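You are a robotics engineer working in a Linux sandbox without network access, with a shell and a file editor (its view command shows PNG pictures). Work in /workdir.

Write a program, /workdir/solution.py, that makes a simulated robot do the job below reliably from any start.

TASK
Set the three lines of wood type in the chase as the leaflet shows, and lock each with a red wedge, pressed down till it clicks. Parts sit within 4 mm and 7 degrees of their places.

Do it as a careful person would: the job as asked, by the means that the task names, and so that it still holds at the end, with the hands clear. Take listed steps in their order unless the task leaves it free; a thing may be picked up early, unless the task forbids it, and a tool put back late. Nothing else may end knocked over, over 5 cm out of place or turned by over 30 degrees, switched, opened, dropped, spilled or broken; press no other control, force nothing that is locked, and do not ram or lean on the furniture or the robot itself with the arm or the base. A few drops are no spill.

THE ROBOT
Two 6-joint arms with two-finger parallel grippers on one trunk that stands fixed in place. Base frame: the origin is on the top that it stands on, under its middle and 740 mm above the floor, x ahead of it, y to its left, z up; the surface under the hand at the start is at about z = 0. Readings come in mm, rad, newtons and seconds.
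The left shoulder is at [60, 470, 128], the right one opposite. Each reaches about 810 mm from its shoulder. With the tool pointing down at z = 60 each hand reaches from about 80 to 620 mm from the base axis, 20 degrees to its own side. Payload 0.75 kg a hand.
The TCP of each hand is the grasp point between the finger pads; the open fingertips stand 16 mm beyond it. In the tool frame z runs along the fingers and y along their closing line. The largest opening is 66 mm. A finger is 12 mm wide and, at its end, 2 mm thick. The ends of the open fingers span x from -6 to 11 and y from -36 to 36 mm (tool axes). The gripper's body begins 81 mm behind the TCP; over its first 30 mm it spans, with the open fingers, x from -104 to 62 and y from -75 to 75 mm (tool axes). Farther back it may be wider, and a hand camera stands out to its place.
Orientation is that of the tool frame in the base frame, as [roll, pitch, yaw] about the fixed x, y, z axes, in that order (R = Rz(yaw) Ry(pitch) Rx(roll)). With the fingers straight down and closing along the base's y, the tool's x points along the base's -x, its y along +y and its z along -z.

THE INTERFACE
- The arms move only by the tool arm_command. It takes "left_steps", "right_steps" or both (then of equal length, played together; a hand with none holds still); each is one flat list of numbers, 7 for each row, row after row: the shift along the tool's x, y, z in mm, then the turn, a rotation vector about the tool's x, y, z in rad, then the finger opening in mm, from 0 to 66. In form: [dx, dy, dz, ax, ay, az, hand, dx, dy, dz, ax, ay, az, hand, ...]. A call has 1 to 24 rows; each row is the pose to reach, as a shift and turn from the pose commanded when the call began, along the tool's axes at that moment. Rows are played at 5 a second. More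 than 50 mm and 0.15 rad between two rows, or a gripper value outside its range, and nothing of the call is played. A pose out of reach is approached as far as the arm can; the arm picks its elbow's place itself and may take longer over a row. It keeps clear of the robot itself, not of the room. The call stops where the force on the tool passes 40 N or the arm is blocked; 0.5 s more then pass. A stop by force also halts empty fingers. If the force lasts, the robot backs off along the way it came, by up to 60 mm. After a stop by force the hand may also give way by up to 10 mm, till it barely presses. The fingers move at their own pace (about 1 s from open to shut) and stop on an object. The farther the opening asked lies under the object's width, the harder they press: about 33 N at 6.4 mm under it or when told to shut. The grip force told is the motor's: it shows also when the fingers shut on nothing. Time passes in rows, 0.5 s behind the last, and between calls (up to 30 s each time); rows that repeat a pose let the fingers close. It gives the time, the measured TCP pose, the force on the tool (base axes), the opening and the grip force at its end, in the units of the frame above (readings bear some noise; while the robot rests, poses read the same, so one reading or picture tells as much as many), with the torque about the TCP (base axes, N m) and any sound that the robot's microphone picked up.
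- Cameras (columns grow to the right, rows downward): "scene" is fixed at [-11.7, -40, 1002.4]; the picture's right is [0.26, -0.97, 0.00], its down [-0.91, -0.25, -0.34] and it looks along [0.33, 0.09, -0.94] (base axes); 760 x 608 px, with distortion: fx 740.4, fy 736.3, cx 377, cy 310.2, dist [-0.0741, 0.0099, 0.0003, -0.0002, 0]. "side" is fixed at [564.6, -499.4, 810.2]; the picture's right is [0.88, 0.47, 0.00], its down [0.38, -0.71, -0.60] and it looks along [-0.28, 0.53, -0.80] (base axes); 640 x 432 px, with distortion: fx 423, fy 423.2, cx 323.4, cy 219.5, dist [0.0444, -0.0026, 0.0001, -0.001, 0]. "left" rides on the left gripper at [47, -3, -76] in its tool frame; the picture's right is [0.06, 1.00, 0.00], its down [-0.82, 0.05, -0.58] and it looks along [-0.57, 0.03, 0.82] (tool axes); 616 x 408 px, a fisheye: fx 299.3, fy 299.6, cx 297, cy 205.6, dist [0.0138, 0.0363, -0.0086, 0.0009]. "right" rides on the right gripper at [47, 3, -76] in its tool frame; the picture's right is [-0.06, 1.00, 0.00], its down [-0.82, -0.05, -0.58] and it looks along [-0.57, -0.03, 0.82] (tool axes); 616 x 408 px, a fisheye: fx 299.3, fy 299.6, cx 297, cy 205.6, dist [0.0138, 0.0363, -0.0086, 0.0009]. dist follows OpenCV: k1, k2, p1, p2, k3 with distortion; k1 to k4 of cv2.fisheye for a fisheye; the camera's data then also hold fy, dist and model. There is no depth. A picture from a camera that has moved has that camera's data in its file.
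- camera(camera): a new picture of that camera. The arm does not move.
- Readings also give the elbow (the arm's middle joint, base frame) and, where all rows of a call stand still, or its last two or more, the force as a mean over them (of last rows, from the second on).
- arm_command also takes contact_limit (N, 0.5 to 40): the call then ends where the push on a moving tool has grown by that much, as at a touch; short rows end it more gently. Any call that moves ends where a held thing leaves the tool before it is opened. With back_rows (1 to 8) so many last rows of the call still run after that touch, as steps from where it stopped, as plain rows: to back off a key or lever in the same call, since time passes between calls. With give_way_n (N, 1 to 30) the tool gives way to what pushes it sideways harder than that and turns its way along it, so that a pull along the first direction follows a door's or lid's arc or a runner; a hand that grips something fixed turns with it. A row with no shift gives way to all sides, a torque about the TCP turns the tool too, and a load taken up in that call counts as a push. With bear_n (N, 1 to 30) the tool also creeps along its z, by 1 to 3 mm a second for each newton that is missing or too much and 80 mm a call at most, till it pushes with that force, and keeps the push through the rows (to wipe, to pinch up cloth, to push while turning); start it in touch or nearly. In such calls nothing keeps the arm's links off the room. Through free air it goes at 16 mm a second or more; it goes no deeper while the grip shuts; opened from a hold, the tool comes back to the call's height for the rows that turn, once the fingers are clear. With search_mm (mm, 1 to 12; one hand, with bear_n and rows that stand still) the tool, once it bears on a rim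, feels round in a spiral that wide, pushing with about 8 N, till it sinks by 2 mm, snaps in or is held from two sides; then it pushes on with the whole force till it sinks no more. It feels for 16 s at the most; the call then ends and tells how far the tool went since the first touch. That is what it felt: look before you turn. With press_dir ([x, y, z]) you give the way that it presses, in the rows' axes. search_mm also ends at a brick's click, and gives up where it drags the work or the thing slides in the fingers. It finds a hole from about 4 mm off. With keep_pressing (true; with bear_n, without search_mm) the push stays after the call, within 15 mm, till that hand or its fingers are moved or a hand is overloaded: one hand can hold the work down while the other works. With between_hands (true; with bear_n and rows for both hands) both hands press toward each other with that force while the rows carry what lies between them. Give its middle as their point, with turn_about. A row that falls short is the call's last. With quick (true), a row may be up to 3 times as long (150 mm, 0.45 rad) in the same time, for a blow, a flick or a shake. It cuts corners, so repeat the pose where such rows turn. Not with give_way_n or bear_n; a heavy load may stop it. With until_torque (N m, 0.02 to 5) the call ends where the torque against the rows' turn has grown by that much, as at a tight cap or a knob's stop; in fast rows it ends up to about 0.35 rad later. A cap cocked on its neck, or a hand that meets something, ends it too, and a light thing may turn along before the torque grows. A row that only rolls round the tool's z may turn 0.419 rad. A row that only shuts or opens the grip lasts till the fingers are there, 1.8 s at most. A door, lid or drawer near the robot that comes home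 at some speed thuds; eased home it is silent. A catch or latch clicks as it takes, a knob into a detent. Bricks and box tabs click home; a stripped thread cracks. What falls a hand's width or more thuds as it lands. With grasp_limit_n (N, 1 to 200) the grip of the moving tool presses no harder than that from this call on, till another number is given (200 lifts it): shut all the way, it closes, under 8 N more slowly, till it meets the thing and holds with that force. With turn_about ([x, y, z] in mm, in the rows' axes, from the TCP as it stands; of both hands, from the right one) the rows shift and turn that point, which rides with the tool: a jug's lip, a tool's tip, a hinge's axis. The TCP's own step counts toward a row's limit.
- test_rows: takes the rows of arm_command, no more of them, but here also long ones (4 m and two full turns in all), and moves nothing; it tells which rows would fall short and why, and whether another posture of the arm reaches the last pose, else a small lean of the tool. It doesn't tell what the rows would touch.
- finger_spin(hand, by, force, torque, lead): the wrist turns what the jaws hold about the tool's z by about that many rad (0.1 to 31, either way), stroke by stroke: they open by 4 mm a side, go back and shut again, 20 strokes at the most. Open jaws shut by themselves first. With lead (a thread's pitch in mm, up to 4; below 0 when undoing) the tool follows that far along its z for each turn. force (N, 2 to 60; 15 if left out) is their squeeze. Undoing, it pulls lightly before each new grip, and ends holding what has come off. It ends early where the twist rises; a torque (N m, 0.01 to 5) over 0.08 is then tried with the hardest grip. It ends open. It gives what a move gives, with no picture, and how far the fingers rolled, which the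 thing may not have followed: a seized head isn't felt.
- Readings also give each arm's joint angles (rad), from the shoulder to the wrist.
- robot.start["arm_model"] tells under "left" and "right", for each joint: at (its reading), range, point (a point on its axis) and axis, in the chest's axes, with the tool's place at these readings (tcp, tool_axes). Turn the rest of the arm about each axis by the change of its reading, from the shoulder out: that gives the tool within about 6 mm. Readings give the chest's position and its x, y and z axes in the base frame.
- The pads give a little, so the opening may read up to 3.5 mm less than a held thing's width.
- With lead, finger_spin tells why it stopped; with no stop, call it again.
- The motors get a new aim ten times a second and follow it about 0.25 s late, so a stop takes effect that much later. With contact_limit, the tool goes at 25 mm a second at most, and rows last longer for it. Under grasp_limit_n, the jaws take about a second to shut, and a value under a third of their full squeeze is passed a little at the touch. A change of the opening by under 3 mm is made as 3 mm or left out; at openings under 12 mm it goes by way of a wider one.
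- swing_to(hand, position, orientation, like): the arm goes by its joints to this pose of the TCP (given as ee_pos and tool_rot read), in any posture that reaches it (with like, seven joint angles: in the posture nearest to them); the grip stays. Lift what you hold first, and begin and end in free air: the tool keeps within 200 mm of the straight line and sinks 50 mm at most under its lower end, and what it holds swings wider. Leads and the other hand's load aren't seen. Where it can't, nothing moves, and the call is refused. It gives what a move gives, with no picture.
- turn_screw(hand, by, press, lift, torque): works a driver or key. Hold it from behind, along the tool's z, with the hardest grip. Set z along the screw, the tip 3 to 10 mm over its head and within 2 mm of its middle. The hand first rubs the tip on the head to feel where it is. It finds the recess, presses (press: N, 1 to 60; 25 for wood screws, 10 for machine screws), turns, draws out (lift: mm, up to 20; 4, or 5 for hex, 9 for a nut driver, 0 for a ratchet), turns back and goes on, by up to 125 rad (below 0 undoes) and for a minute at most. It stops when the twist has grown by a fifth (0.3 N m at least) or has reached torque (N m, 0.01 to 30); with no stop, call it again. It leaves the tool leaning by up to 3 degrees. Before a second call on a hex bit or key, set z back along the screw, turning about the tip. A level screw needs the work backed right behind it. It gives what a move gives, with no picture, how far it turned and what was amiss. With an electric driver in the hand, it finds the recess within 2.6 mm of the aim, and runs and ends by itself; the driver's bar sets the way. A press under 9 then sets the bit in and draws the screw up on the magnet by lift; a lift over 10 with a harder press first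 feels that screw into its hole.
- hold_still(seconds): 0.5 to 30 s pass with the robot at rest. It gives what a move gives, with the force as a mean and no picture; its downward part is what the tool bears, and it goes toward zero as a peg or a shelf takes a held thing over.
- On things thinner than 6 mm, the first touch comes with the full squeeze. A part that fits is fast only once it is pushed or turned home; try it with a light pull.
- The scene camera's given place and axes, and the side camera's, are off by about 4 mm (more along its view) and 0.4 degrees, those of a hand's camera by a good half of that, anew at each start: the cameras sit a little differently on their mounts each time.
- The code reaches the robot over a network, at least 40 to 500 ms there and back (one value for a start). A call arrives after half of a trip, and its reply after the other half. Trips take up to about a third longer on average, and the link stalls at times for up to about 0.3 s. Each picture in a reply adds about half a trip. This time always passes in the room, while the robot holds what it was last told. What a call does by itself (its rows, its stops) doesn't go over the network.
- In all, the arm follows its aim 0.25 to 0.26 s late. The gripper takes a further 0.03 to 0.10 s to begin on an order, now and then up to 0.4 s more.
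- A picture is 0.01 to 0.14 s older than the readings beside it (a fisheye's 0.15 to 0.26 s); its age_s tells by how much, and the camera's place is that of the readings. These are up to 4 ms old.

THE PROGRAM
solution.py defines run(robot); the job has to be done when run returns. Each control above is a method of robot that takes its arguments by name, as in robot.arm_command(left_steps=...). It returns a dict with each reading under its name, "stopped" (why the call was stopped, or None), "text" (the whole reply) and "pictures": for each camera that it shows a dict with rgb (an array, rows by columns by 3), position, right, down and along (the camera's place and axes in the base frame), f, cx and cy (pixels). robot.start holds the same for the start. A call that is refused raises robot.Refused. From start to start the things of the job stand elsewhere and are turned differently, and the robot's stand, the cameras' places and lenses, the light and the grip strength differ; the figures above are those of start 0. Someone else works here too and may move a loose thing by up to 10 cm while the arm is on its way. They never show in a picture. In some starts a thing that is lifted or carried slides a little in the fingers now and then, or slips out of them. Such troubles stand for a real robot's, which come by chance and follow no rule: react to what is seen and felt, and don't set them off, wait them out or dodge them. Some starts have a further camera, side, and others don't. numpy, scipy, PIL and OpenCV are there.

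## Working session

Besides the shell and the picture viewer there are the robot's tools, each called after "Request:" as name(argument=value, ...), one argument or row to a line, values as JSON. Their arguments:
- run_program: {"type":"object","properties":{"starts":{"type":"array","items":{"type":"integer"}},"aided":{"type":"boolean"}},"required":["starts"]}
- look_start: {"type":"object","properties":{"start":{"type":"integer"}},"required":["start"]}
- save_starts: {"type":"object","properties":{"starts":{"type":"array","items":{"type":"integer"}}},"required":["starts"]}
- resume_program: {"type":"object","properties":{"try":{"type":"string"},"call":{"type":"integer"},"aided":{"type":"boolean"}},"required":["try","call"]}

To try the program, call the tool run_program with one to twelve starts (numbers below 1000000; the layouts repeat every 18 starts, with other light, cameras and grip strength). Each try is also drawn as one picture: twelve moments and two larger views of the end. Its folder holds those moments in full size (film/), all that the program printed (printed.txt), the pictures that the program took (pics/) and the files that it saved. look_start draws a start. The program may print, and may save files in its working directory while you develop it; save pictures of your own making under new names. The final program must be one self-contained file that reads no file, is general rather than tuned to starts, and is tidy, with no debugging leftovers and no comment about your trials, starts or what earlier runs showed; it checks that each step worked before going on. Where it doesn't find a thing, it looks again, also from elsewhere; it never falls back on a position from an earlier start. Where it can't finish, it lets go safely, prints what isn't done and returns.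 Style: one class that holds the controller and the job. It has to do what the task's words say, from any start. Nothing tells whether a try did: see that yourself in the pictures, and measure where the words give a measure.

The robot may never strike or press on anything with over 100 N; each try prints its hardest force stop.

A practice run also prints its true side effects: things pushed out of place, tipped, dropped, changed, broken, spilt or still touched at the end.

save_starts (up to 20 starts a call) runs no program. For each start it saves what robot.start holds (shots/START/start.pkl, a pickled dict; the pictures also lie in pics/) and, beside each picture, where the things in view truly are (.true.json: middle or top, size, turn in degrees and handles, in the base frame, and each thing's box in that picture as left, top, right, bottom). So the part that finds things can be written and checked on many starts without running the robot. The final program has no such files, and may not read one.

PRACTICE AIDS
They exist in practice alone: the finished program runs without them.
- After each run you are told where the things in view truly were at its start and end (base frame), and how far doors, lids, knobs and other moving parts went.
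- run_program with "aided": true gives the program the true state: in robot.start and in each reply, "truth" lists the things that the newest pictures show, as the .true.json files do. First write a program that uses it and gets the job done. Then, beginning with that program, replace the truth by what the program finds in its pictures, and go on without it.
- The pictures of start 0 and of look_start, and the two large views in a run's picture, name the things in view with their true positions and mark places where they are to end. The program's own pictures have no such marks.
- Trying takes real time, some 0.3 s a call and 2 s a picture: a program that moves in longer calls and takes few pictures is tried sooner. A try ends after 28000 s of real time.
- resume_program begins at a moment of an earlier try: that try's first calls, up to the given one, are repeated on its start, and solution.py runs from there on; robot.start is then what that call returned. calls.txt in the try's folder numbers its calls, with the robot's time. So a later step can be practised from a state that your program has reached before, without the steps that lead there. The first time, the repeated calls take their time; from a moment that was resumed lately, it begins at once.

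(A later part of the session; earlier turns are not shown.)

```bash
cd /workdir && sed -n 1,420p parts/b_class.py
```

```text
class Typesetter:
    """The controller and the job. A step that fails raises RuntimeError and is then planned anew."""

    SLACK = np.array([0.7, 0.7, 0.7, 0.004, 0.004, 0.004])      # what an arm's error model leaves over
    LOOSE = np.array([1.0, 1.0, 0.0, 0.0, 0.0, 0.02])           # a part sliding on its support
    MOVED = np.array([5.0, 5.0, 3.0, 0.1, 0.1, 0.1])            # a part that was knocked
    IN_HAND = np.array([1.5, 0.3, 1.5, 0.015, 0.05, 0.015])     # a part sliding between the fingers
    STANDING = np.array([8.0, 8.0, 3.0, 0.004, 0.004, 0.1])     # a part first seen on the table or a board
    FALLEN = np.array([10.0, 10.0, 10.0, 0.2, 0.2, 0.15])       # a part first seen on the chase
    SQUEEZE = 8.0                                               # how far under a part's width the fingers are sent

    def __init__(self, robot):
        self.robot = robot
        self.state, self.cov = np.zeros(0), np.zeros((0, 0))
        self.parts, self.spots, self.views, self.lost_at = [], [], [], {}
        self.chase, self.leaflet_y, self.attempt, self.clicked = None, 0.0, None, False
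        self.fixed_cameras = {
            name: self.add_body(make_view(picture).stated, (4, 4, 6, 0.008, 0.008, 0.008))
            for name, picture in robot.start["pictures"].items() if name in ("scene", "side")}
        self.arms = [self.add_arm("right", -1), self.add_arm("left", 1)]
        self.slots = self.lay_out_slots()

    @staticmethod
    def lay_out_slots():
        letters, wedges = [], []
        for number, line in enumerate(LINES):
            end, before, y = HALF_LENGTH, None, PITCH * (1 - number)
            for kind in line + ("wedge",):
                width, _, height = size_of(kind)
                x = (end - HALF_LENGTH) / 2 if kind == "wedge" else end - width / 2
                before = Record(kind=kind, line=number + 1, before=before, part=None, done=False,
                                frame=shift(x, y, FLOOR + height / 2))
                (wedges if kind == "wedge" else letters).append(before)
                end -= width
        return letters + wedges

    # ------------------------------------------------------------------------------------ the filter

    def add_body(self, base, sigma, parent=None, **more):
        """Adds a frame whose pose on its parent is base, but for errors that the filter estimates."""
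        index = len(self.state) + np.arange(len(sigma))
        self.state = np.r_[self.state, np.zeros(len(sigma))]
        self.cov = block_diag(self.cov, np.diag(np.square(sigma)))
        return Record(base=base, index=index, parent=parent, **more)

    def add_arm(self, name, side):
        start = self.robot.start
        shoulder = shift(*np.add(start["chest position"], start["arm_model"][name]["point"][1]))
        read = self.read_pose(start, name)
        q = inverse(inv(shoulder) @ read)
        stand = self.add_body(shoulder, (4, 4, 4, 0.004, 0.004, 0.004))
        links = self.add_body(None, [0.03] * 3 + [0.05] * 3 + [0.01] * 6 + [0.004] * 3, stand, q=q)
        flange = self.add_body(EYE, (1, 1, 1, 0.02, 0.02, 0.02), links)
        tool = self.add_body(EYE, self.SLACK, flange)
        camera = self.add_body(inv(read) @ make_view(start["pictures"][name]).stated,
                               (2, 2, 2.5, 0.005, 0.005, 0.005), tool)
        return Record(name=name, side=side, stand=stand, links=links, tool=tool, camera=camera,
                      aim=q + friction(q)[0], lead=np.zeros(6), opening=WIDE, width=start[name + "_gripper_width"],
                      trust=0.25, force=np.zeros(3), held=None, parked=False, calibrated=False, finger_looks=0,
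                      failed=[])

    def add_part(self, kind, frame, sigma):
        part = self.add_body(frame, np.zeros(6), kind=kind, seen=1, missed=0, sighted=True, expected=True,
                             tracked=kind != "wedge", levelled=False, outlines=[])
        self.loosen(part, sigma)
        self.parts.append(part)
        return part

    def forget(self, part):
        self.parts = [other for other in self.parts if other is not part]
        if part.seen > 1:
            self.lost_at[part.kind] = self.place(part)[:3, 3]
        for slot in self.slots:
            if slot.part is part:
                slot.part, slot.done = None, False

    def restart(self, body, parent, frame, sigma):
        """Gives a body a new parent and a fresh estimate; frame is its pose in the room."""
        body.parent, body.base = parent, inv(self.place(parent)) @ frame
        self.state[body.index] = self.cov[body.index] = self.cov[:, body.index] = 0
        self.loosen(body, sigma)

    def loosen(self, body, sigma):
        """Widens a body's uncertainty; sigma is taken along the axes that the body has when upright."""
        turn = self.place(body)[:3, :3].T @ spin(Z, heading(self.place(body)))[:3, :3]
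        spread = block_diag(turn, turn) * sigma
        self.cov[np.ix_(body.index, body.index)] += spread @ spread.T

    @staticmethod
    def on_parent(body, errors):
        if body.base is None:
            return forward(body.q + joint_errors(body.q) @ errors)
        return body.base @ nudge(errors)

    def place(self, body, state=None):
        if body is None:
            return EYE
        state = self.state if state is None else state
        return self.place(body.parent, state) @ self.on_parent(body, state[body.index])

    def between(self, origin, body, state=None):
        return inv(self.place(origin, state)) @ self.place(body, state)

    def sensitivity(self, body, state, known):
        """How a body moves in the room with each of the estimated errors."""
        if body is None:
            return np.zeros((6, len(state)))
        if id(body) not in known:
            errors = state[body.index]
            back = inv(self.on_parent(body, errors))
            moves = np.array([back @ self.on_parent(body, errors + step) for step in 1e-6 * np.eye(len(errors))])
            own = 1e6 * moves[:, [0, 1, 2, 2, 0, 1], [3, 3, 3, 1, 2, 0]].T
            known[id(body)] = self.sensitivity(body.parent, state, known).copy()
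            known[id(body)][:, body.index] += adjoint(self.place(body, state)) @ own
        return known[id(body)]

    def motion(self, camera, body, state, known):
        """How a body moves before a camera, along its own axes, with each of the estimated errors."""
        return adjoint(inv(self.place(body, state))) @ (self.sensitivity(body, state, known)
                                                        - self.sensitivity(camera, state, known))

    def evidence(self, view, frame, sight):
        """What a sight tells of its body's pose: an information matrix and its pull on that pose."""
        def seen_at(moved):
            return sight.weights @ (project(view, moved, sight.points) - sight.pixels).ravel()

        misfit = seen_at(frame)
        slopes = np.array([seen_at(frame @ nudge(step)) - misfit for step in 1e-5 * np.eye(6)]) * 1e5
        trusted = slopes / (1 + (misfit / sight.outlier) ** 2)
        information = trusted @ slopes.T
        bias = np.array([0.08, 0.08, 0.2, 0.002, 0.002, 0.001]) * max(norm(frame[:3, 3]) / 190, 1) ** 2
        limit = inv(np.eye(6) + information * bias ** 2)
        return limit @ information, -limit @ trusted @ misfit

    def fuse(self, view, camera, sights, state):
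        """An iterated Kalman update, begun at state. A part that is far from where it was is taken as moved."""
        for _ in range(3):
            known, prior = {}, self.cov.copy()
            information, pull = np.zeros_like(prior), np.zeros(len(state))
            for sight in sights:
                motion = self.motion(camera, sight.body, state, known)
                own, own_pull = self.evidence(view, self.between(camera, sight.body, state), sight)
                own_pull += own @ motion @ (state - self.state)
                spread = own + own @ motion @ self.cov @ motion.T @ own + 1e-6 * np.eye(6)
                if hasattr(sight.body, "kind") and own_pull @ np.linalg.solve(spread, own_pull) > 40:
                    jump = 3 * self.IN_HAND if self.is_held(sight.body) else self.MOVED
                    prior[sight.body.index, sight.body.index] += jump ** 2
                information += motion.T @ own @ motion
                pull += motion.T @ own_pull
            cov = np.linalg.solve(np.eye(len(state)) + prior @ information, prior)
            state = self.state + cov @ pull
        return state, (cov + cov.T) / 2

    def settle_levels(self):
        """A part whose height is known well enough stands on a board, like most, or else on the table."""
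        blocks = [part for part in self.parts
                  if part.parent is None and part.tracked and not self.is_in_chase(self.place(part)[:3, 3], 20)]
        for part in blocks:
            frame = self.place(part)
            row = np.zeros(len(self.state))
            row[part.index[:3]] = part.base[Z, :3]
            level, variance = self.level_under(part.kind, frame), row @ self.cov @ row
            error = level - underside(part.kind, frame)
            witnesses = sum(other.levelled and norm(self.place(other)[:3, 3] - frame[:3, 3]) < 250 for other in blocks)
            if not part.levelled and variance < 1.5 ** 2 and abs(error) < 2 and (level > 0 or witnesses > 2):
                gain = self.cov @ row / (variance + 0.3 ** 2)
                self.state, self.cov = self.state + gain * error, self.cov - np.outer(gain, row @ self.cov)
                part.levelled = True

    @staticmethod
    def level_under(kind, frame):
        return BOARD if underside(kind, frame) > BOARD / 2 else 0.0

    # ------------------------------------------------------------------------------------ seeing

    def hidden(self, camera, body, points, state):
        """Which points of a body lie behind other parts."""
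        eye, ends = self.place(camera, state)[:3, 3], apply(self.place(body, state), points)
        result = np.zeros(len(points), bool)
        for part in self.parts:
            if part is not body:
                back = inv(self.place(part, state))
                start = apply(back, eye)
                rays, half = apply(back, ends) - start + 1e-9, size_of(part.kind) / 2 + (1, 1, 0)
                half[Z] -= 0 if part.kind == "wedge" else 1.2
                cuts = np.array([(-half - start) / rays, (half - start) / rays])
                enter, leave = cuts.min(0).max(1), cuts.max(0).min(1)
                result |= (enter < leave) & (enter < 1) & (leave > 0)
        return result

    def in_plain_view(self, view, camera, part, state):
        frame = self.between(camera, part, state)
        points = np.array(list(itertools.product((-1, 0, 1), (-1, 0, 1), (0,)))) * (size_of(part.kind) / 2 - 4)
        if part.kind != "wedge":
            points[:, Z] = FACE
            if not self.faces_camera(view, frame @ shift(0, 0, FACE)):
                return False
        return (self.is_near(frame) and is_blind(view, project(view, frame, points)).sum() <= 1 + self.is_held(part)
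                and not self.hidden(camera, part, points, state).any())

    def is_held(self, part):
        return any(part is arm.held for arm in self.arms)

    @staticmethod
    def is_near(frame):
        return frame[Z, 3] > 30 and norm(frame[:3, 3]) < 330

    @staticmethod
    def faces_camera(view, face):
        return -unit(face[:3, 3]) @ face[:3, Z] > 0.45 and pixels_per_mm(view, face) > 0.8

    def edge_sight(self, view, camera, body, edges, reach, state):
        if body is not camera.parent:
            edges = edges[~self.hidden(camera, body, edges[:, :3], state)]
        if len(edges) < 4:
            return None
        in_view, found, pixels, normals = find_edges(view, self.between(camera, body, state), edges, reach)
        if found.sum() < 4:
            return None
        noise, near = (3.0, reach / 4 + 1) if hasattr(body, "kind") else (0.5, reach / 4)
        return Record(body=body, points=edges[found, :3], pixels=pixels[found], outlier=near / noise,
                      weights=block_diag(*normals[found]) / noise, sought=in_view.sum())

    def bare_edges(self, camera, state):
        """The chase's edges beside which a camera sees the floor or the table, and not a part."""
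        eye = self.between(self.chase, camera, state)[:3, 3]
        edges = chase_edges(eye)
        rays = edges[:, :3] + 2.5 * edges[:, 6:9] - eye
        return edges[~self.hidden(camera, self.chase, eye + rays * (FLOOR - eye[Z]) / rays[:, Z:], state)]

    def glyph_sight(self, view, part, face, reach):
        """Finds a block's face near that pose before the camera."""
        angles = (-0.24, -0.12, 0, 0.12, 0.24) if reach > 4 else (0,)
        score, _, face = search_glyphs(view, face, (part.kind,), reach, angles)[0]
        sight = align_glyph(view, face, part.kind) if score > 0.5 else None
        if sight is None or sight.score < 0.8:
            return None
        return Record(body=part, outlier=np.inf, **vars(sight))

    def agreement(self, view, camera, sight, state):
        """How many of a sight's edge points lie on the estimated edges."""
        if sight is None:
            return 0
        pixels = project(view, self.between(camera, sight.body, state), sight.points)
        return int((abs(sight.weights @ (pixels - sight.pixels).ravel()) < 1.6 * sight.outlier).sum())

    def track(self, view, camera, bodies, state):
        """Looks for bodies ever nearer to the estimate. Gives their sights and the filter's update."""
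        known, doubts, sights = {}, {}, {}
        for body in bodies:
            motion = self.motion(camera, body, self.state, known)
            sigma = np.sqrt(np.diag(motion @ self.cov @ motion.T))
            doubts[id(body)] = 3 * np.hypot(sigma[:3].max(), sigma[5] * (70 if body is self.chase else 10))
        for stage in range(4):
            for body in bodies:
                frame, doubt = self.between(camera, body, state), doubts[id(body)]
                reach = max(3, int(min(doubt * view.focal[0] / norm(frame[:3, 3]) + 4, 16) / 1.8 ** stage))
                if body is self.chase:
                    sights[id(body)] = self.edge_sight(view, camera, body, self.bare_edges(camera, state), reach, state)
                elif body.kind == "wedge" and self.is_near(frame):
                    edges = wedge_edges(view, frame)
                    if body.parent is self.chase:
                        edges = edges[apply(self.between(self.chase, body, state), edges[:, :3])[:, Z] > WALL + 1]
                    sights[id(body)] = self.edge_sight(view, camera, body, edges, reach, state)
                elif stage < 2 and not sights.get(id(body)) and self.in_plain_view(view, camera, body, state):
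                    sights[id(body)] = self.glyph_sight(view, body, frame @ shift(0, 0, FACE), int(min(doubt + 3, 18)))
            state, cov = self.fuse(view, camera, [sight for sight in sights.values() if sight], state)
        return sights, state, cov

    def observe(self, view, camera, guesses=()):
        """Updates the filter with all that a picture shows, but without the chase if its edges do not fit."""
        def support(trial):
            edges = trial[0][id(self.chase)]
            fitting = self.agreement(view, camera, edges, trial[1])
            return fitting / edges.sought if fitting >= 18 else 0

        parts = [part for part in self.parts if part.tracked]
        trial = max((self.track(view, camera, parts + [self.chase], guess) for guess in (self.state, *guesses)),
                    key=support)
        self.chase.sighted = support(trial) > 0.6
        if not self.chase.sighted and trial[0][id(self.chase)]:
            trial = self.track(view, camera, parts, self.state)
        sights, self.state, self.cov = trial
        for part in self.parts:
            sight = sights.get(id(part))
            part.sighted = self.agreement(view, camera, sight, self.state) >= 8 if part.kind == "wedge" else bool(sight)
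            part.expected = self.in_plain_view(view, camera, part, self.state)

    def measure_fingers(self, view, arm):
        """The fingertips show how the camera sits on the hand."""
        state, edges = self.state, finger_edges(arm.width)
        for reach in (4, 3) if arm.finger_looks else (18, 9, 5, 3):
            sight = self.edge_sight(view, arm.camera, arm.tool, edges, reach, state)
            if sight is None:
                return
            state, cov = self.fuse(view, arm.camera, [sight], state)
        if self.agreement(view, arm.camera, sight, state) >= 32:
            self.state, self.cov = state, cov
            arm.finger_looks += 1

    def guess_chase(self, view, camera, sweep):
        """Estimates that put the chase where its pattern shows within that sweep, or a line beside that."""
        angles = np.arange(-sweep, sweep + 1, 8) / 200
        frame = search_chase(view, self.between(camera, self.chase) @ shift(0, 0, 8), sweep, angles)[1]
        points = np.array([(60, 0, 8), (-60, 0, 8), (0, 60, 8), (0, -60, 8)])
        for line in (0, -1, 1):
            sight = Record(body=self.chase, points=points, pixels=project(view, frame, points + (0, line * PITCH, -8)),
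                           weights=np.eye(8) / 2, outlier=np.inf)
            yield self.fuse(view, camera, [sight], self.state)[0]

    def take_picture(self, arm):
        view = make_view(self.robot.camera(camera=arm.name)["pictures"][arm.name])
        if arm.finger_looks < 4 and not arm.held:
            self.measure_fingers(view, arm)
        mask_fingers(view, self.between(arm.camera, arm.tool), arm.width)
        return view

    def look(self, arm, sweep=0, fallen=None, toppled=False):
        """Takes a picture with a hand's camera and brings the map up to date. A kind of part may have fallen."""
        view = self.take_picture(arm)
        self.observe(view, arm.camera, self.guess_chase(view, arm.camera, sweep) if sweep else ())
        if arm.calibrated:
            self.find_wedges(view, arm.camera, fallen == "wedge")
            self.tally()
            if fallen in GLYPHS:
                self.find_fallen(view, arm.camera, fallen, toppled)
            self.find_blocks(view, arm.camera)
            self.settle_levels()
        return view

    def look_at_chase(self, arm):
        """Tells whether the chase, or the type in it, is seen where it was."""
        self.loosen(self.chase, 0.3 * self.LOOSE)
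        self.look(arm)
        return self.chase.sighted or sum(part.sighted for part in self.parts if part.parent is self.chase) > 2

    def follow_chase(self, arm):
        """Looks for a chase that has been moved, from high above and from several sides."""
        middle = self.place(self.chase)[:3, 3]
        self.loosen(self.chase, (40, 40, 0, 0, 0, 0.3))
        for offset in ((0, 0, 0), (-50, 60, 0), (-50, -60, 0), (50, 0, 0)):
            if self.view_from(arm, middle + offset, 270):
                self.look(arm, sweep=128)
                if self.chase.sighted:
                    return
        raise RuntimeError("the chase is not where it was")

    def tally(self):
        """Drops the loose parts that are no longer where they were."""
        for part in self.parts:
            if part.sighted:
                part.seen, part.missed = part.seen + 1, 0
            elif part.expected and part.parent is None:
                part.missed += 1
                if part.missed >= min(part.seen, 2):
                    self.forget(part)

    def is_known(self, camera, point):
        """Whether the line of sight to a point at the height of the faces runs into a part on the map."""
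        ray = point - self.place(camera)[:3, 3]
        return self.hidden(camera, None, [point - 11 * ray / ray[Z]], self.state)[0]

    def is_in_chase(self, point, margin=0):
        return (abs(apply(inv(self.place(self.chase)), point)[:2]) < np.add(OUTER, margin)).all()

    def is_in_work_area(self, point):
        far = LEAFLET_FOOT + 15 if abs(point[Y] - self.leaflet_y) < LEAFLET_HALF + 15 else 640
        return 60 < point[X] < far and abs(point[Y]) < TABLE_HALF

    def add_block(self, view, camera, kind, face, sigma):
        """Puts a block on the map, if a second look at the picture bears it out; face is its pose in the room."""
        part = self.add_part(kind, face @ shift(0, 0, -FACE), sigma)
        sight = (self.in_plain_view(view, camera, part, self.state)
                 and self.glyph_sight(view, part, inv(self.place(camera)) @ face, 2))
        if sight:
            self.state, self.cov = self.fuse(view, camera, [sight], self.state)
        else:
            self.forget(part)

    def find_blocks(self, view, camera):
        """Looks for blocks that stand face up and are not on the map."""
        eye = self.place(camera)
        for spot in dark_spots(view, eye, BOARD + size_of("E")[Z] / 2 + FACE - 0.5):
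            if (not self.is_in_work_area(spot) or self.is_known(camera, spot) or self.is_in_chase(spot)
                    or unit(eye[:3, 3] - spot)[Z] < 0.62):
                continue
            match = read_block(view, inv(eye) @ shift(*spot), 19)
            point = match and (eye @ match[1])[:3, 3]
            if match and not self.is_known(camera, point) and not self.is_in_chase(point):
                match = read_block(view, match[1], 5, least=0.8)
                if match:
                    self.add_block(view, camera, match[0], eye @ match[1], self.STANDING)

    def find_fallen(self, view, camera, kind, toppled):
        """Looks for a block that has fallen on the chase or, if toppled, for one that lies on its side."""
        eye, matches = self.place(camera), []
        twins = [project(view, self.between(camera, part), (0, 0, FACE)) for part in self.parts if part.kind == kind]
        for spot in filter(self.is_in_work_area, dark_spots(view, eye, 17 if toppled else 36)):
            if toppled:
                toward = np.arctan2(*(eye[:3, 3] - spot)[[Y, X]])
                faces = [flat(*spot, toward + turn) @ spin(Y, np.pi / 2) for turn in np.linspace(-0.9, 0.9, 7)]
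            else:
                faces = [shift(*spot)] if self.is_in_chase(spot, 25) else []
            for face in faces:
                angles = np.linspace(0, 2 * np.pi, 4 if toppled else 36, endpoint=False)
                score, _, face = search_glyphs(view, inv(eye) @ face, (kind,), 15, angles)[0]
                pixel, scale = project(view, face, (0, 0, 0)), pixels_per_mm(view, face)
                if (score > 0.65 and self.faces_camera(view, face) and all(norm(pixel - twin) > 12 * scale for twin in twins)
                        and not self.is_other_block(view, face, kind)):
                    matches.append((align_glyph(view, face, kind).score + 0.2 * score, eye @ face))
        score, face = max(matches, key=lambda match: match[0], default=(0, None))
        if score > 1.0:
            ray = face[:3, 3] - eye[:3, 3]
            rise = BOARD / 2 - underside(kind, face) if toppled else 0
            face = shift(*ray * rise / ray[Z]) @ face
            self.add_block(view, camera, kind, face, self.FALLEN if self.is_in_chase(face[:3, 3], 25) else 1.5 * self.STANDING)

    @staticmethod
    def is_other_block(view, face, kind):
```

```bash
cd /workdir && sed -n 420,800p parts/b_class.py
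```

```text
    def is_other_block(view, face, kind):
        return (read_block(view, face, 5) or (kind,))[0] != kind

    def levels_at(self, point):
        """The lowest and the highest level on which a loose part may lie there."""
        return (BOARD, SKYLINE) if self.is_in_chase(point) else (0, BOARD)

    def find_wedges(self, view, camera, on_chase):
        eye, to_chase = self.place(camera), inv(self.place(self.chase))
        for outline in red_outlines(view):
            middle = unproject(view, eye, [outline.middle], BOARD + 8)[0]
            at_red_end = self.is_in_chase(middle) and apply(to_chase, middle)[X] < RED_FROM + 6
            middle = unproject(view, eye, [outline.middle], np.mean(self.levels_at(middle)) + 11)[0]
            distance = norm(middle - eye[:3, 3])
            wedges = [part for part in self.parts if part.kind == "wedge"]
            if (not 380 < outline.area * (distance / view.focal[0]) ** 2 < 1400 or distance > 330
                    or not self.is_in_work_area(middle) or at_red_end):
                continue
            pixels = [project(view, self.between(camera, wedge), (0, 0, 0)) for wedge in wedges]
            wedge = next((wedge for wedge, pixel in zip(wedges, pixels)
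                          if norm(pixel - outline.middle) < 0.8 * np.sqrt(outline.area)), None)
            if wedge is None and (on_chase or not self.is_in_chase(middle)):
                rim = unproject(view, eye, outline.pixels, middle[Z])[:, :2]
                x, y = np.linalg.svd(rim - rim.mean(0), full_matrices=False)[2][0]
                misfit, frame = fit_wedge([(view, eye, outline.pixels)], middle, np.arctan2(-x, y), self.levels_at(middle))[0]
                if misfit < 1.5:
                    wedge = self.add_part("wedge", frame, self.STANDING)
                    wedge.seen = 0
            if wedge and wedge.parent is None:
                wedge.sighted |= not wedge.tracked
                wedge.outlines = wedge.outlines[-3:] + [(view, eye, outline.pixels)]

    # ------------------------------------------------------------------------------------ moving

    @staticmethod
    def read_pose(reply, name):
        return pose(Rotation.from_euler("xyz", reply[name + "_tool_rot"]).as_matrix(), reply[name + "_ee_pos"])

    def note_pose(self, arm, read):
        """Takes over a read pose. The farther the arm has gone, the less its old slack tells."""
        q = inverse(inv(arm.stand.base) @ read)
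        kept, index = np.exp(-norm(q - arm.links.q) / 0.4 - 0.02), arm.tool.index
        arm.links.q = q
        self.state[index] *= kept
        self.cov[index] *= kept
        self.cov[:, index] *= kept
        self.cov[index, index] += (1 - kept ** 2) * self.SLACK ** 2

    def solver(self, arm):
        """A function that gives the joint readings at which the tool truly has a pose."""
        before, after = inv(self.place(arm.stand)), inv(self.between(arm.links, arm.tool))
        errors = self.state[arm.links.index]

        def joints(tool, least_bend=0.2):
            q = inverse(before @ tool @ after, least_bend)
            return q - joint_errors(q - errors[:6]) @ errors
        return joints

    def command(self, arm, rows):
        """Plays rows. Where they end early, the command is only roughly known till the next free move."""
        reply = self.robot.arm_command(**{arm.name + "_steps": np.ravel(rows).tolist()})
        self.note_pose(arm, self.read_pose(reply, arm.name))
        arm.width, arm.force, arm.parked = reply[arm.name + "_gripper_width"], reply[arm.name + "_ft_force"], False
        self.clicked |= any(sound in str(reply.get("heard")) for sound in ("snap", "click"))
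        trouble = reply["stopped"] or ("out of reach" in reply["text"] and "a pose was out of reach")
        if trouble:
            arm.aim, arm.trust = arm.links.q + (0 if reply["stopped"] else friction(arm.links.q)[0]), 1.0
        if arm.held and arm.width < arm.opening + 2:
            part, arm.held = arm.held, None
            self.forget(part)
            raise RuntimeError(f"the {part.kind} slipped out of the fingers")
        if trouble:
            raise RuntimeError(f"the {arm.name} arm was held up: {trouble}")

    def drive(self, arm, path, touching=False):
        """Plays a path of joint angles, with each joint's command ahead of it by that joint's friction."""
        last, aims = arm.links.q, [arm.aim]
        for q in path:
            sag, band = friction(q)
            lead = np.clip(arm.lead + (q - last) / 0.0015, -1, 1)
            if len(aims) > 1 and abs(lead - arm.lead)[1:3].max() > 0.8:
                aims += aims[-1:] * 2       # time for the shoulder or the elbow to get to where it turns back
            arm.lead, last = lead, q
            aim = q + sag + arm.lead * band
            step = twist_of(inv(forward(aims[-1])) @ forward(aim))
            count = int(max(norm(step[:3]) / 45, norm(step[3:]) / 0.135, abs(aim - aims[-1]).max() / 0.2)) + 1
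            aims += list(np.linspace(aims[-1], aim, count + 1)[1:])
        aims = aims[1:] + aims[-1:]
        for chunk in np.array_split(aims, (len(aims) + 21) // 22):
            back, arm.aim = inv(forward(arm.aim)), chunk[-1]
            self.command(arm, [np.r_[twist_of(back @ forward(aim)), arm.opening] for aim in chunk])
            if abs(arm.links.q - chunk[-1]).max() > 0.2:
                arm.aim, arm.trust = arm.links.q + friction(arm.links.q)[0], 1.0
                raise RuntimeError(f"the {arm.name} arm did not follow its path")
        if not touching:
            arm.aim, arm.trust = arm.aim + arm.trust * (arm.links.q + sag + arm.lead * band - arm.aim), 0.25

    def straight(self, arm, poses, step):
        """Joint angles along straight lines through these poses of the tool."""
        joints, path = self.solver(arm), []
        for start, end in zip(poses, poses[1:]):
            twist = twist_of(inv(start) @ end)
            count = int(max(norm(twist[:3]), 250 * norm(twist[3:])) / step) + 1
            path += [joints(start @ nudge(twist * (i + 1) / count)) for i in range(count)]
        return path

    def move(self, arm, *goals, step=7, touching=False):
        self.drive(arm, self.straight(arm, (self.place(arm.tool),) + goals, step), touching)

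    def tip_error(self, arm, goal):
        """The way from the fingertips to where they are at the goal: across and along their closing line, and up."""
        way = apply(goal, (0, 0, TIP + 6)) - apply(self.place(arm.tool), (0, 0, TIP + 6))
        return apply(spin(Z, -heading(goal)), way)

    def lower(self, arm, *goals, **options):
        """A move down that must not end on anything."""
        self.move(arm, *goals, **options)
        if self.tip_error(arm, goals[-1])[Z] < (-4.5 if arm.force[Z] > 10 else -7):
            raise RuntimeError(f"the {arm.name} hand met something on its way down")

    def correct(self, arm, goal, tolerance):
        """Moves again till the tool is that near to the goal."""
        for _ in range(3):
            if (abs(self.tip_error(arm, goal)) > tolerance).any():
                self.move(arm, goal)

    def lowest(self, arm, tool):
        """The height of the lowest point of the fingertips and what they hold."""
        tips = apply(tool, TIP_CORNERS * (1, 1.6, 1))[:, Z].min()
        return min(tips, underside(arm.held.kind, tool @ self.between(arm.tool, arm.held))) if arm.held else tips

    def travel(self, arm, goal, opening=None):
        """Takes an arm to a goal, once the other one is out of its way."""
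        for other in self.arms:
            if other is not arm and not other.parked:
                self.park(other)
        self.swing(arm, goal, opening)

    def swing(self, arm, goal, opening):
        """Goes up, across in joint space by the clearest of several arcs, and down to the goal."""
        start, joints = self.place(arm.tool), self.solver(arm)
        above = [raised(tool, max(SKYLINE + 28 - self.lowest(arm, tool), 8)) for tool in (start, goal)]
        ends = [joints(tool, 0.3) for tool in above]
        shares = np.linspace(0, 1, int(abs(ends[1] - ends[0]).max() / 0.12) + 5)
        shares = (shares + (1 - np.cos(np.pi * shares)) / 2)[:, None] / 2
        before, after = self.place(arm.stand), self.between(arm.links, arm.tool)

        def arc(bow):
            return ends[0] + shares * (ends[1] - ends[0]) + np.sin(np.pi * shares) * (0, bow[0], bow[1], 0, 0, 0)

        def risk(q):
            tool = before @ forward(q + joint_errors(q) @ self.state[arm.links.index]) @ after
            return max(room_depth(tool, q, self.leaflet_y) + 15, 0) + 3 * max(SKYLINE + 22 - self.lowest(arm, tool), 0)

        bow = min(((0, 0), (-0.05, 0), (-0.12, 0.05), (-0.25, 0.15), (-0.25, 0.3), (-0.45, 0.4), (0, -0.1), (0.15, -0.3)),
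                  key=lambda bow: 10 * norm(bow) + sum(map(risk, arc(bow)[1:-1])))
        rise = self.straight(arm, (start, above[0]), 14)
        if arm.trust == 1 or opening not in (None, arm.opening) and self.lowest(arm, start) < SKYLINE + 3:
            self.drive(arm, rise)
            rise = []
        arm.opening = arm.opening if opening is None else opening
        self.drive(arm, rise + list(arc(bow)[1:]) + self.straight(arm, (above[1], goal), 7))

    def park(self, arm):
        self.swing(arm, shift(200, 430 * arm.side, 250) @ spin(Y, np.pi), None if arm.held else WIDE)
        arm.parked = True

    def set_fingers(self, arm, opening):
        arm.opening = opening
        for _ in range(3):
            self.command(arm, [[0] * 6 + [opening]] * 2)
            if arm.width > opening - 1.5:
                return
        raise RuntimeError(f"the {arm.name} fingers did not open")

    def relax(self, arm):
        """Takes the push off the arm, so that it stays where it is when the fingers open."""
        q = arm.links.q
        sag, band = friction(q)
        aim = q + sag + np.clip(arm.aim - q - sag, -0.7 * band, 0.7 * band)
        step = twist_of(inv(forward(arm.aim)) @ forward(aim))
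        arm.lead = (aim - q - sag) / band
        count, arm.aim = int(max(norm(step[:3]) / 20, norm(step[3:]) / 0.1)) + 1, aim
        self.command(arm, [np.r_[step * (i + 1) / count, arm.opening] for i in range(count)])

    # ------------------------------------------------------------------------------------ planning

    def effort(self, joints, tool, rise=0):
        """How awkward a pose of the tool is; infinite where it, or the pose that far above it, is out of reach."""
        postures = np.array([joints(tool), joints(raised(tool, rise))])
        margins = np.minimum(postures - JOINT_LOW, JOINT_HIGH - postures).min(0)
        depth = room_depth(tool, postures[1], self.leaflet_y) if margins.min() > 0 else np.inf
        if depth > 25:
            return np.inf
        lean = np.arccos(np.clip(-tool[Z, Z], -1, 1))
        return (4 * lean ** 2 + 0.5 * max(-tool[Z, X], 0) + 0.5 * np.square(np.maximum(1 - margins / 0.25, 0)).sum()
                + 0.2 * max(depth + 6, 0))

    @staticmethod
    def mistrust(arm, tool):
        """A cost for a pose of the tool that is like those at which steps have failed."""
        return 3 * sum((abs(inv(tool) @ other - EYE) < (0.25, 0.25, 0.25, 25)).all() for other in arm.failed)

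    def view_from(self, arm, point, distance, yaws=np.arange(12) * np.pi / 6, slant=0.2):
        """Brings a hand's camera to that distance from a point. Tells whether the arm can do so."""
        ahead = arm.camera.base[:3, 3] + distance * np.array([-np.sin(slant), 0, np.cos(slant)])
        joints = self.solver(arm)
        tools = [flat(*point, yaw) @ spin(Y, np.pi + lean) @ shift(*-ahead)
                 for yaw in yaws for lean in (0, -0.25, 0.25, -0.5)]
        costs = [self.effort(joints, tool) + 0.3 * abs(joints(tool) - arm.links.q).max() + 2 * self.mistrust(arm, tool)
                 if self.lowest(arm, tool) > SKYLINE + 10 else np.inf for tool in tools]
        if min(costs) > 4.5:
            return False
        tool, attempt = tools[int(np.argmin(costs))], self.attempt
        self.attempt = arm, tool
        self.travel(arm, tool, None if arm.held else WIDE)
        self.attempt = attempt
        return True

    def obstacles(self, part):
        """Points along the top edges of the other parts and of the chase."""
        square = np.array([(x, y, 0) for x in np.linspace(-1, 1, 7) for y in np.linspace(-1, 1, 7)])
        clouds = [apply(self.place(self.chase), square * (*OUTER, 0) + (0, 0, WALL))]
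        for other in self.parts:
            if other is not part:
                frame = self.place(other)
                upright = flat(*frame[:2, 3], apply(frame, corners_of(other.kind))[:, Z].max() - 1.5, heading(frame))
                clouds.append(apply(upright, square * (abs(inv(upright)[:3, :3] @ frame[:3, :3]) @ size_of(other.kind) / 2)))
        return np.concatenate(clouds)

    @staticmethod
    def fit_fingers(tool, width, obstacles):
        """The opening at which the hand best keeps clear of the obstacles, and how far it still intrudes."""
        points = apply(inv(tool), obstacles)
        depths = {opening: max(hand_depth(points, opening).max() + 1.5, 0) for opening in width + np.array([12, 9, 6])}
        opening = min(depths, key=lambda opening: depths[opening] - 0.25 * opening)
        return opening, depths[opening]

    def floor_at(self, kind, frame):
        """How low the fingertips may go beside a part."""
        return max(underside(kind, frame) + 3, WALL + 2.4 if self.is_in_chase(frame[:3, 3]) else 0)

    def grips(self, kind, start, goal):
        """Poses of the tool on a part, closing along its level y or else x axis, that suit its start and its goal."""
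        across = spin(Z, np.pi / 2) if max(abs(start[Z, Y]), abs(goal[Z, Y])) > 0.7 else EYE
        rolls = [np.arctan2(-(frame @ across)[Z, X], frame[Z, Z]) for frame in (start, goal)]
        turn = (rolls[1] - rolls[0] + np.pi) % (2 * np.pi) - np.pi
        if abs(turn) > 2 or max(abs((frame @ across)[Z, Y]) for frame in (start, goal)) > 0.7:
            return
        leans = np.radians((-5, 0, 5)) + turn / 2 if abs(turn) > 1 else np.radians((0, -10, 10, -20, 20, -30, 30))
        floors = [self.floor_at(kind, frame) for frame in (start, goal)]
        centre, depth = (0, 0, 4 if abs(turn) < 1 else 0), 6
        if kind == "wedge":
            centre, depth = ((-1.5, 0, 5), 4) if floors[1] > WALL else ((0, 0, 1), 4)
        for lean, flip in itertools.product(leans, (0, np.pi)):
            grip = (across @ shift(*centre) @ spin(Y, -lean - rolls[0]) @ spin(Z, flip) @ spin(Y, np.pi)
                    @ shift(-PAD, 0, depth - TIP))
            back = max((floor - apply(frame @ grip, TIP_CORNERS)[:, Z].min()) / -(frame @ grip)[Z, Z]
                       for frame, floor in zip((start, goal), floors))
            yield grip @ shift(0, 0, -max(back, 0))

    def best_carry(self, kind, start, goal, solvers, obstacles):
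        """The easiest way to take a part from start to goal in one grip, or None."""
        best = None
        for grip in self.grips(kind, start, goal):
            for arm, joints in zip(self.arms, solvers):
                cost = self.effort(joints, start @ grip, 36)
                cost += self.effort(joints, goal @ grip, 38) if cost < np.inf else 0
                if cost < (best.cost if best else np.inf):
                    cost += sum(0.3 * self.fit_fingers(tool, width_in(grip, kind), obstacles)[1] + self.mistrust(arm, tool)
                                for tool in (start @ grip, goal @ grip))
                    if best is None or cost < best.cost:
                        best = Record(cost=cost, arm=arm, grip=grip, goal=goal)
        return best

    def plan(self, part, slot):
        """The first carry of the easiest route to a slot, straight or by way of a free spot, or None."""
        kind, start = part.kind, self.place(part)
        solvers, obstacles = [self.solver(arm) for arm in self.arms], self.obstacles(part)

        def onward(frame, targets):
            carries = [(self.best_carry(kind, frame, goal, solvers, obstacles), rest) for goal, rest in targets]
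            carries = [Record(**vars(carry), total=carry.cost + 2.5 + rest) for carry, rest in carries if carry]
            return min(carries, key=lambda carry: carry.total, default=None)

        goal = self.place(self.chase) @ slot.frame
        goals = [(goal, 0), (goal @ spin(Z, np.pi), 0)] if kind in ("flower", "wedge") else [(goal, 0)]
        direct = onward(start, goals) if start[Z, Z] > 0.7 else None
        if direct and direct.total < 5.5:
            return Record(**vars(direct), slot=slot)
        upright, lying = [], []
        for frame in self.stands(part, EYE):
            carry = onward(frame, goals)
            upright += [(frame, carry.total)] if carry else []
        if start[Z, Z] < 0.7:
            for (frame, rest), side in itertools.product(upright, (-1, 1)):
                rolled = resting(kind, frame @ spin(Y, side * np.pi / 2), underside(kind, frame))
                if start[Z, Z] < -0.7 or rolled[Z, X] * start[Z, X] > 0:
                    carry = onward(rolled, [(frame, rest)])
                    lying += [(rolled, carry.total)] if carry else []
        relay = onward(start, upright + lying)
        if direct and (relay is None or direct.total < relay.total):
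            return Record(**vars(direct), slot=slot)
        return relay and Record(**vars(relay), slot=None)

    def map_free_spots(self, view, camera):
        """Notes the places where the picture shows bare table or bare board."""
        grid = raster(400, 640, 0.25) + (280, 0, BOARD / 2)
        pixels = project(view, inv(self.place(camera)), grid)
        colours = np.log(sample(cv2.GaussianBlur(view.image, (0, 0), 2), pixels) + 10)
        tint = colours[..., 0] - colours[..., 2]
        disc = cv2.getStructuringElement(cv2.MORPH_ELLIPSE, (17, 17))
        bare = ((cv2.morphologyEx(tint, cv2.MORPH_GRADIENT, disc) < 0.2)
                & (cv2.morphologyEx(colours[..., 1], cv2.MORPH_GRADIENT, disc) < 0.4)
                & (cv2.dilate(is_blind(view, pixels).astype(np.uint8), disc) == 0))
        green = colours[..., 1] > colours[..., 0] + 0.1
        self.spots = [np.r_[point[:2], 0] for point in grid[bare & green]]

    def map_board_spots(self):
        """Notes places on the boards: those where parts lie, drawn in from the rim toward their neighbours."""
        places = np.array([self.place(part)[:2, 3] for part in self.parts
                           if part.levelled and self.level_under(part.kind, self.place(part)) > 0])
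        for place in places:
            near = places[norm(places - place, axis=1) < 130]
            if len(near) > 2:
                self.spots.append(np.r_[(place + near.mean(0)) / 2, BOARD])

    def room_at(self, point, part):
        """How far a point is from the nearest part other than that one."""
        return min((norm(self.place(other)[:2, 3] - point[:2]) for other in self.parts if other is not part),
                   default=np.inf)

    def free_spots(self, part):
        """A few well spread spots clear of everything but that part: some for both arms, some near the part."""
        def for_both(spot):
            return np.hypot(spot[X] - 60, abs(spot[Y]) + 470) + 3 * max(205 + 0.27 * abs(spot[Y]) - spot[X], 0)

        def near(spot):
            return norm(spot - start) + max(260 - spot[X], 0)

        start, chosen = self.place(part)[:3, 3], []
        others = np.array([self.place(other)[:2, 3] for other in self.parts if other is not part] + [(0, 0)])
        for count, order in ((5, for_both), (9, near)):
            for spot in sorted(self.spots, key=order):
                if (len(chosen) < count and all(norm(spot - other) > 50 for other in chosen) and spot[X] > 150
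                        and norm(others - spot[:2], axis=1).min() > 55 and not self.is_in_chase(spot, 42)):
                    chosen.append(spot)
        return chosen

    def stands(self, part, like):
        """Poses of a part on the free spots, the same way up as in that pose."""
        rest = squared(spin(Z, -heading(like)) @ like)
        return [resting(part.kind, flat(*spot, yaw) @ rest, spot[Z])
                for spot in self.free_spots(part) for yaw in np.arange(8) * np.pi / 4]

    # ------------------------------------------------------------------------------------ handling

    def check_reach(self, arm, tool, part):
        if self.effort(self.solver(arm), tool, 30) == np.inf:
            raise RuntimeError(f"the {arm.name} arm does not reach far enough for the {part.kind}")

    def pick(self, arm, part, grip):
        """Looks at a part from just above, takes it, and lifts it."""
        width = width_in(grip, part.kind)
        for attempt in range(4):
            goal, top = self.place(part) @ grip, apply(self.place(part), corners_of(part.kind))[:, Z].max()
            hover, self.attempt = raised(goal, max(SKYLINE, top) + 12 - self.lowest(arm, goal)), (arm, goal)
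            self.check_reach(arm, goal, part)
            opening = self.fit_fingers(goal, width, self.obstacles(part))[0]
            if attempt == 0:
                self.travel(arm, hover, opening)
            else:
                arm.opening = opening
                self.move(arm, hover)
            self.loosen(part, 2 * self.LOOSE)
            self.confirm(arm, part, self.look(arm))
            goal = self.place(part) @ grip
            if norm(self.tip_error(arm, goal)[:2]) < 4 and abs(twist_of(inv(goal) @ self.place(arm.tool))[5]) < 0.12:
                break
        else:
            raise RuntimeError(f"the hand did not come over the {part.kind}")
```

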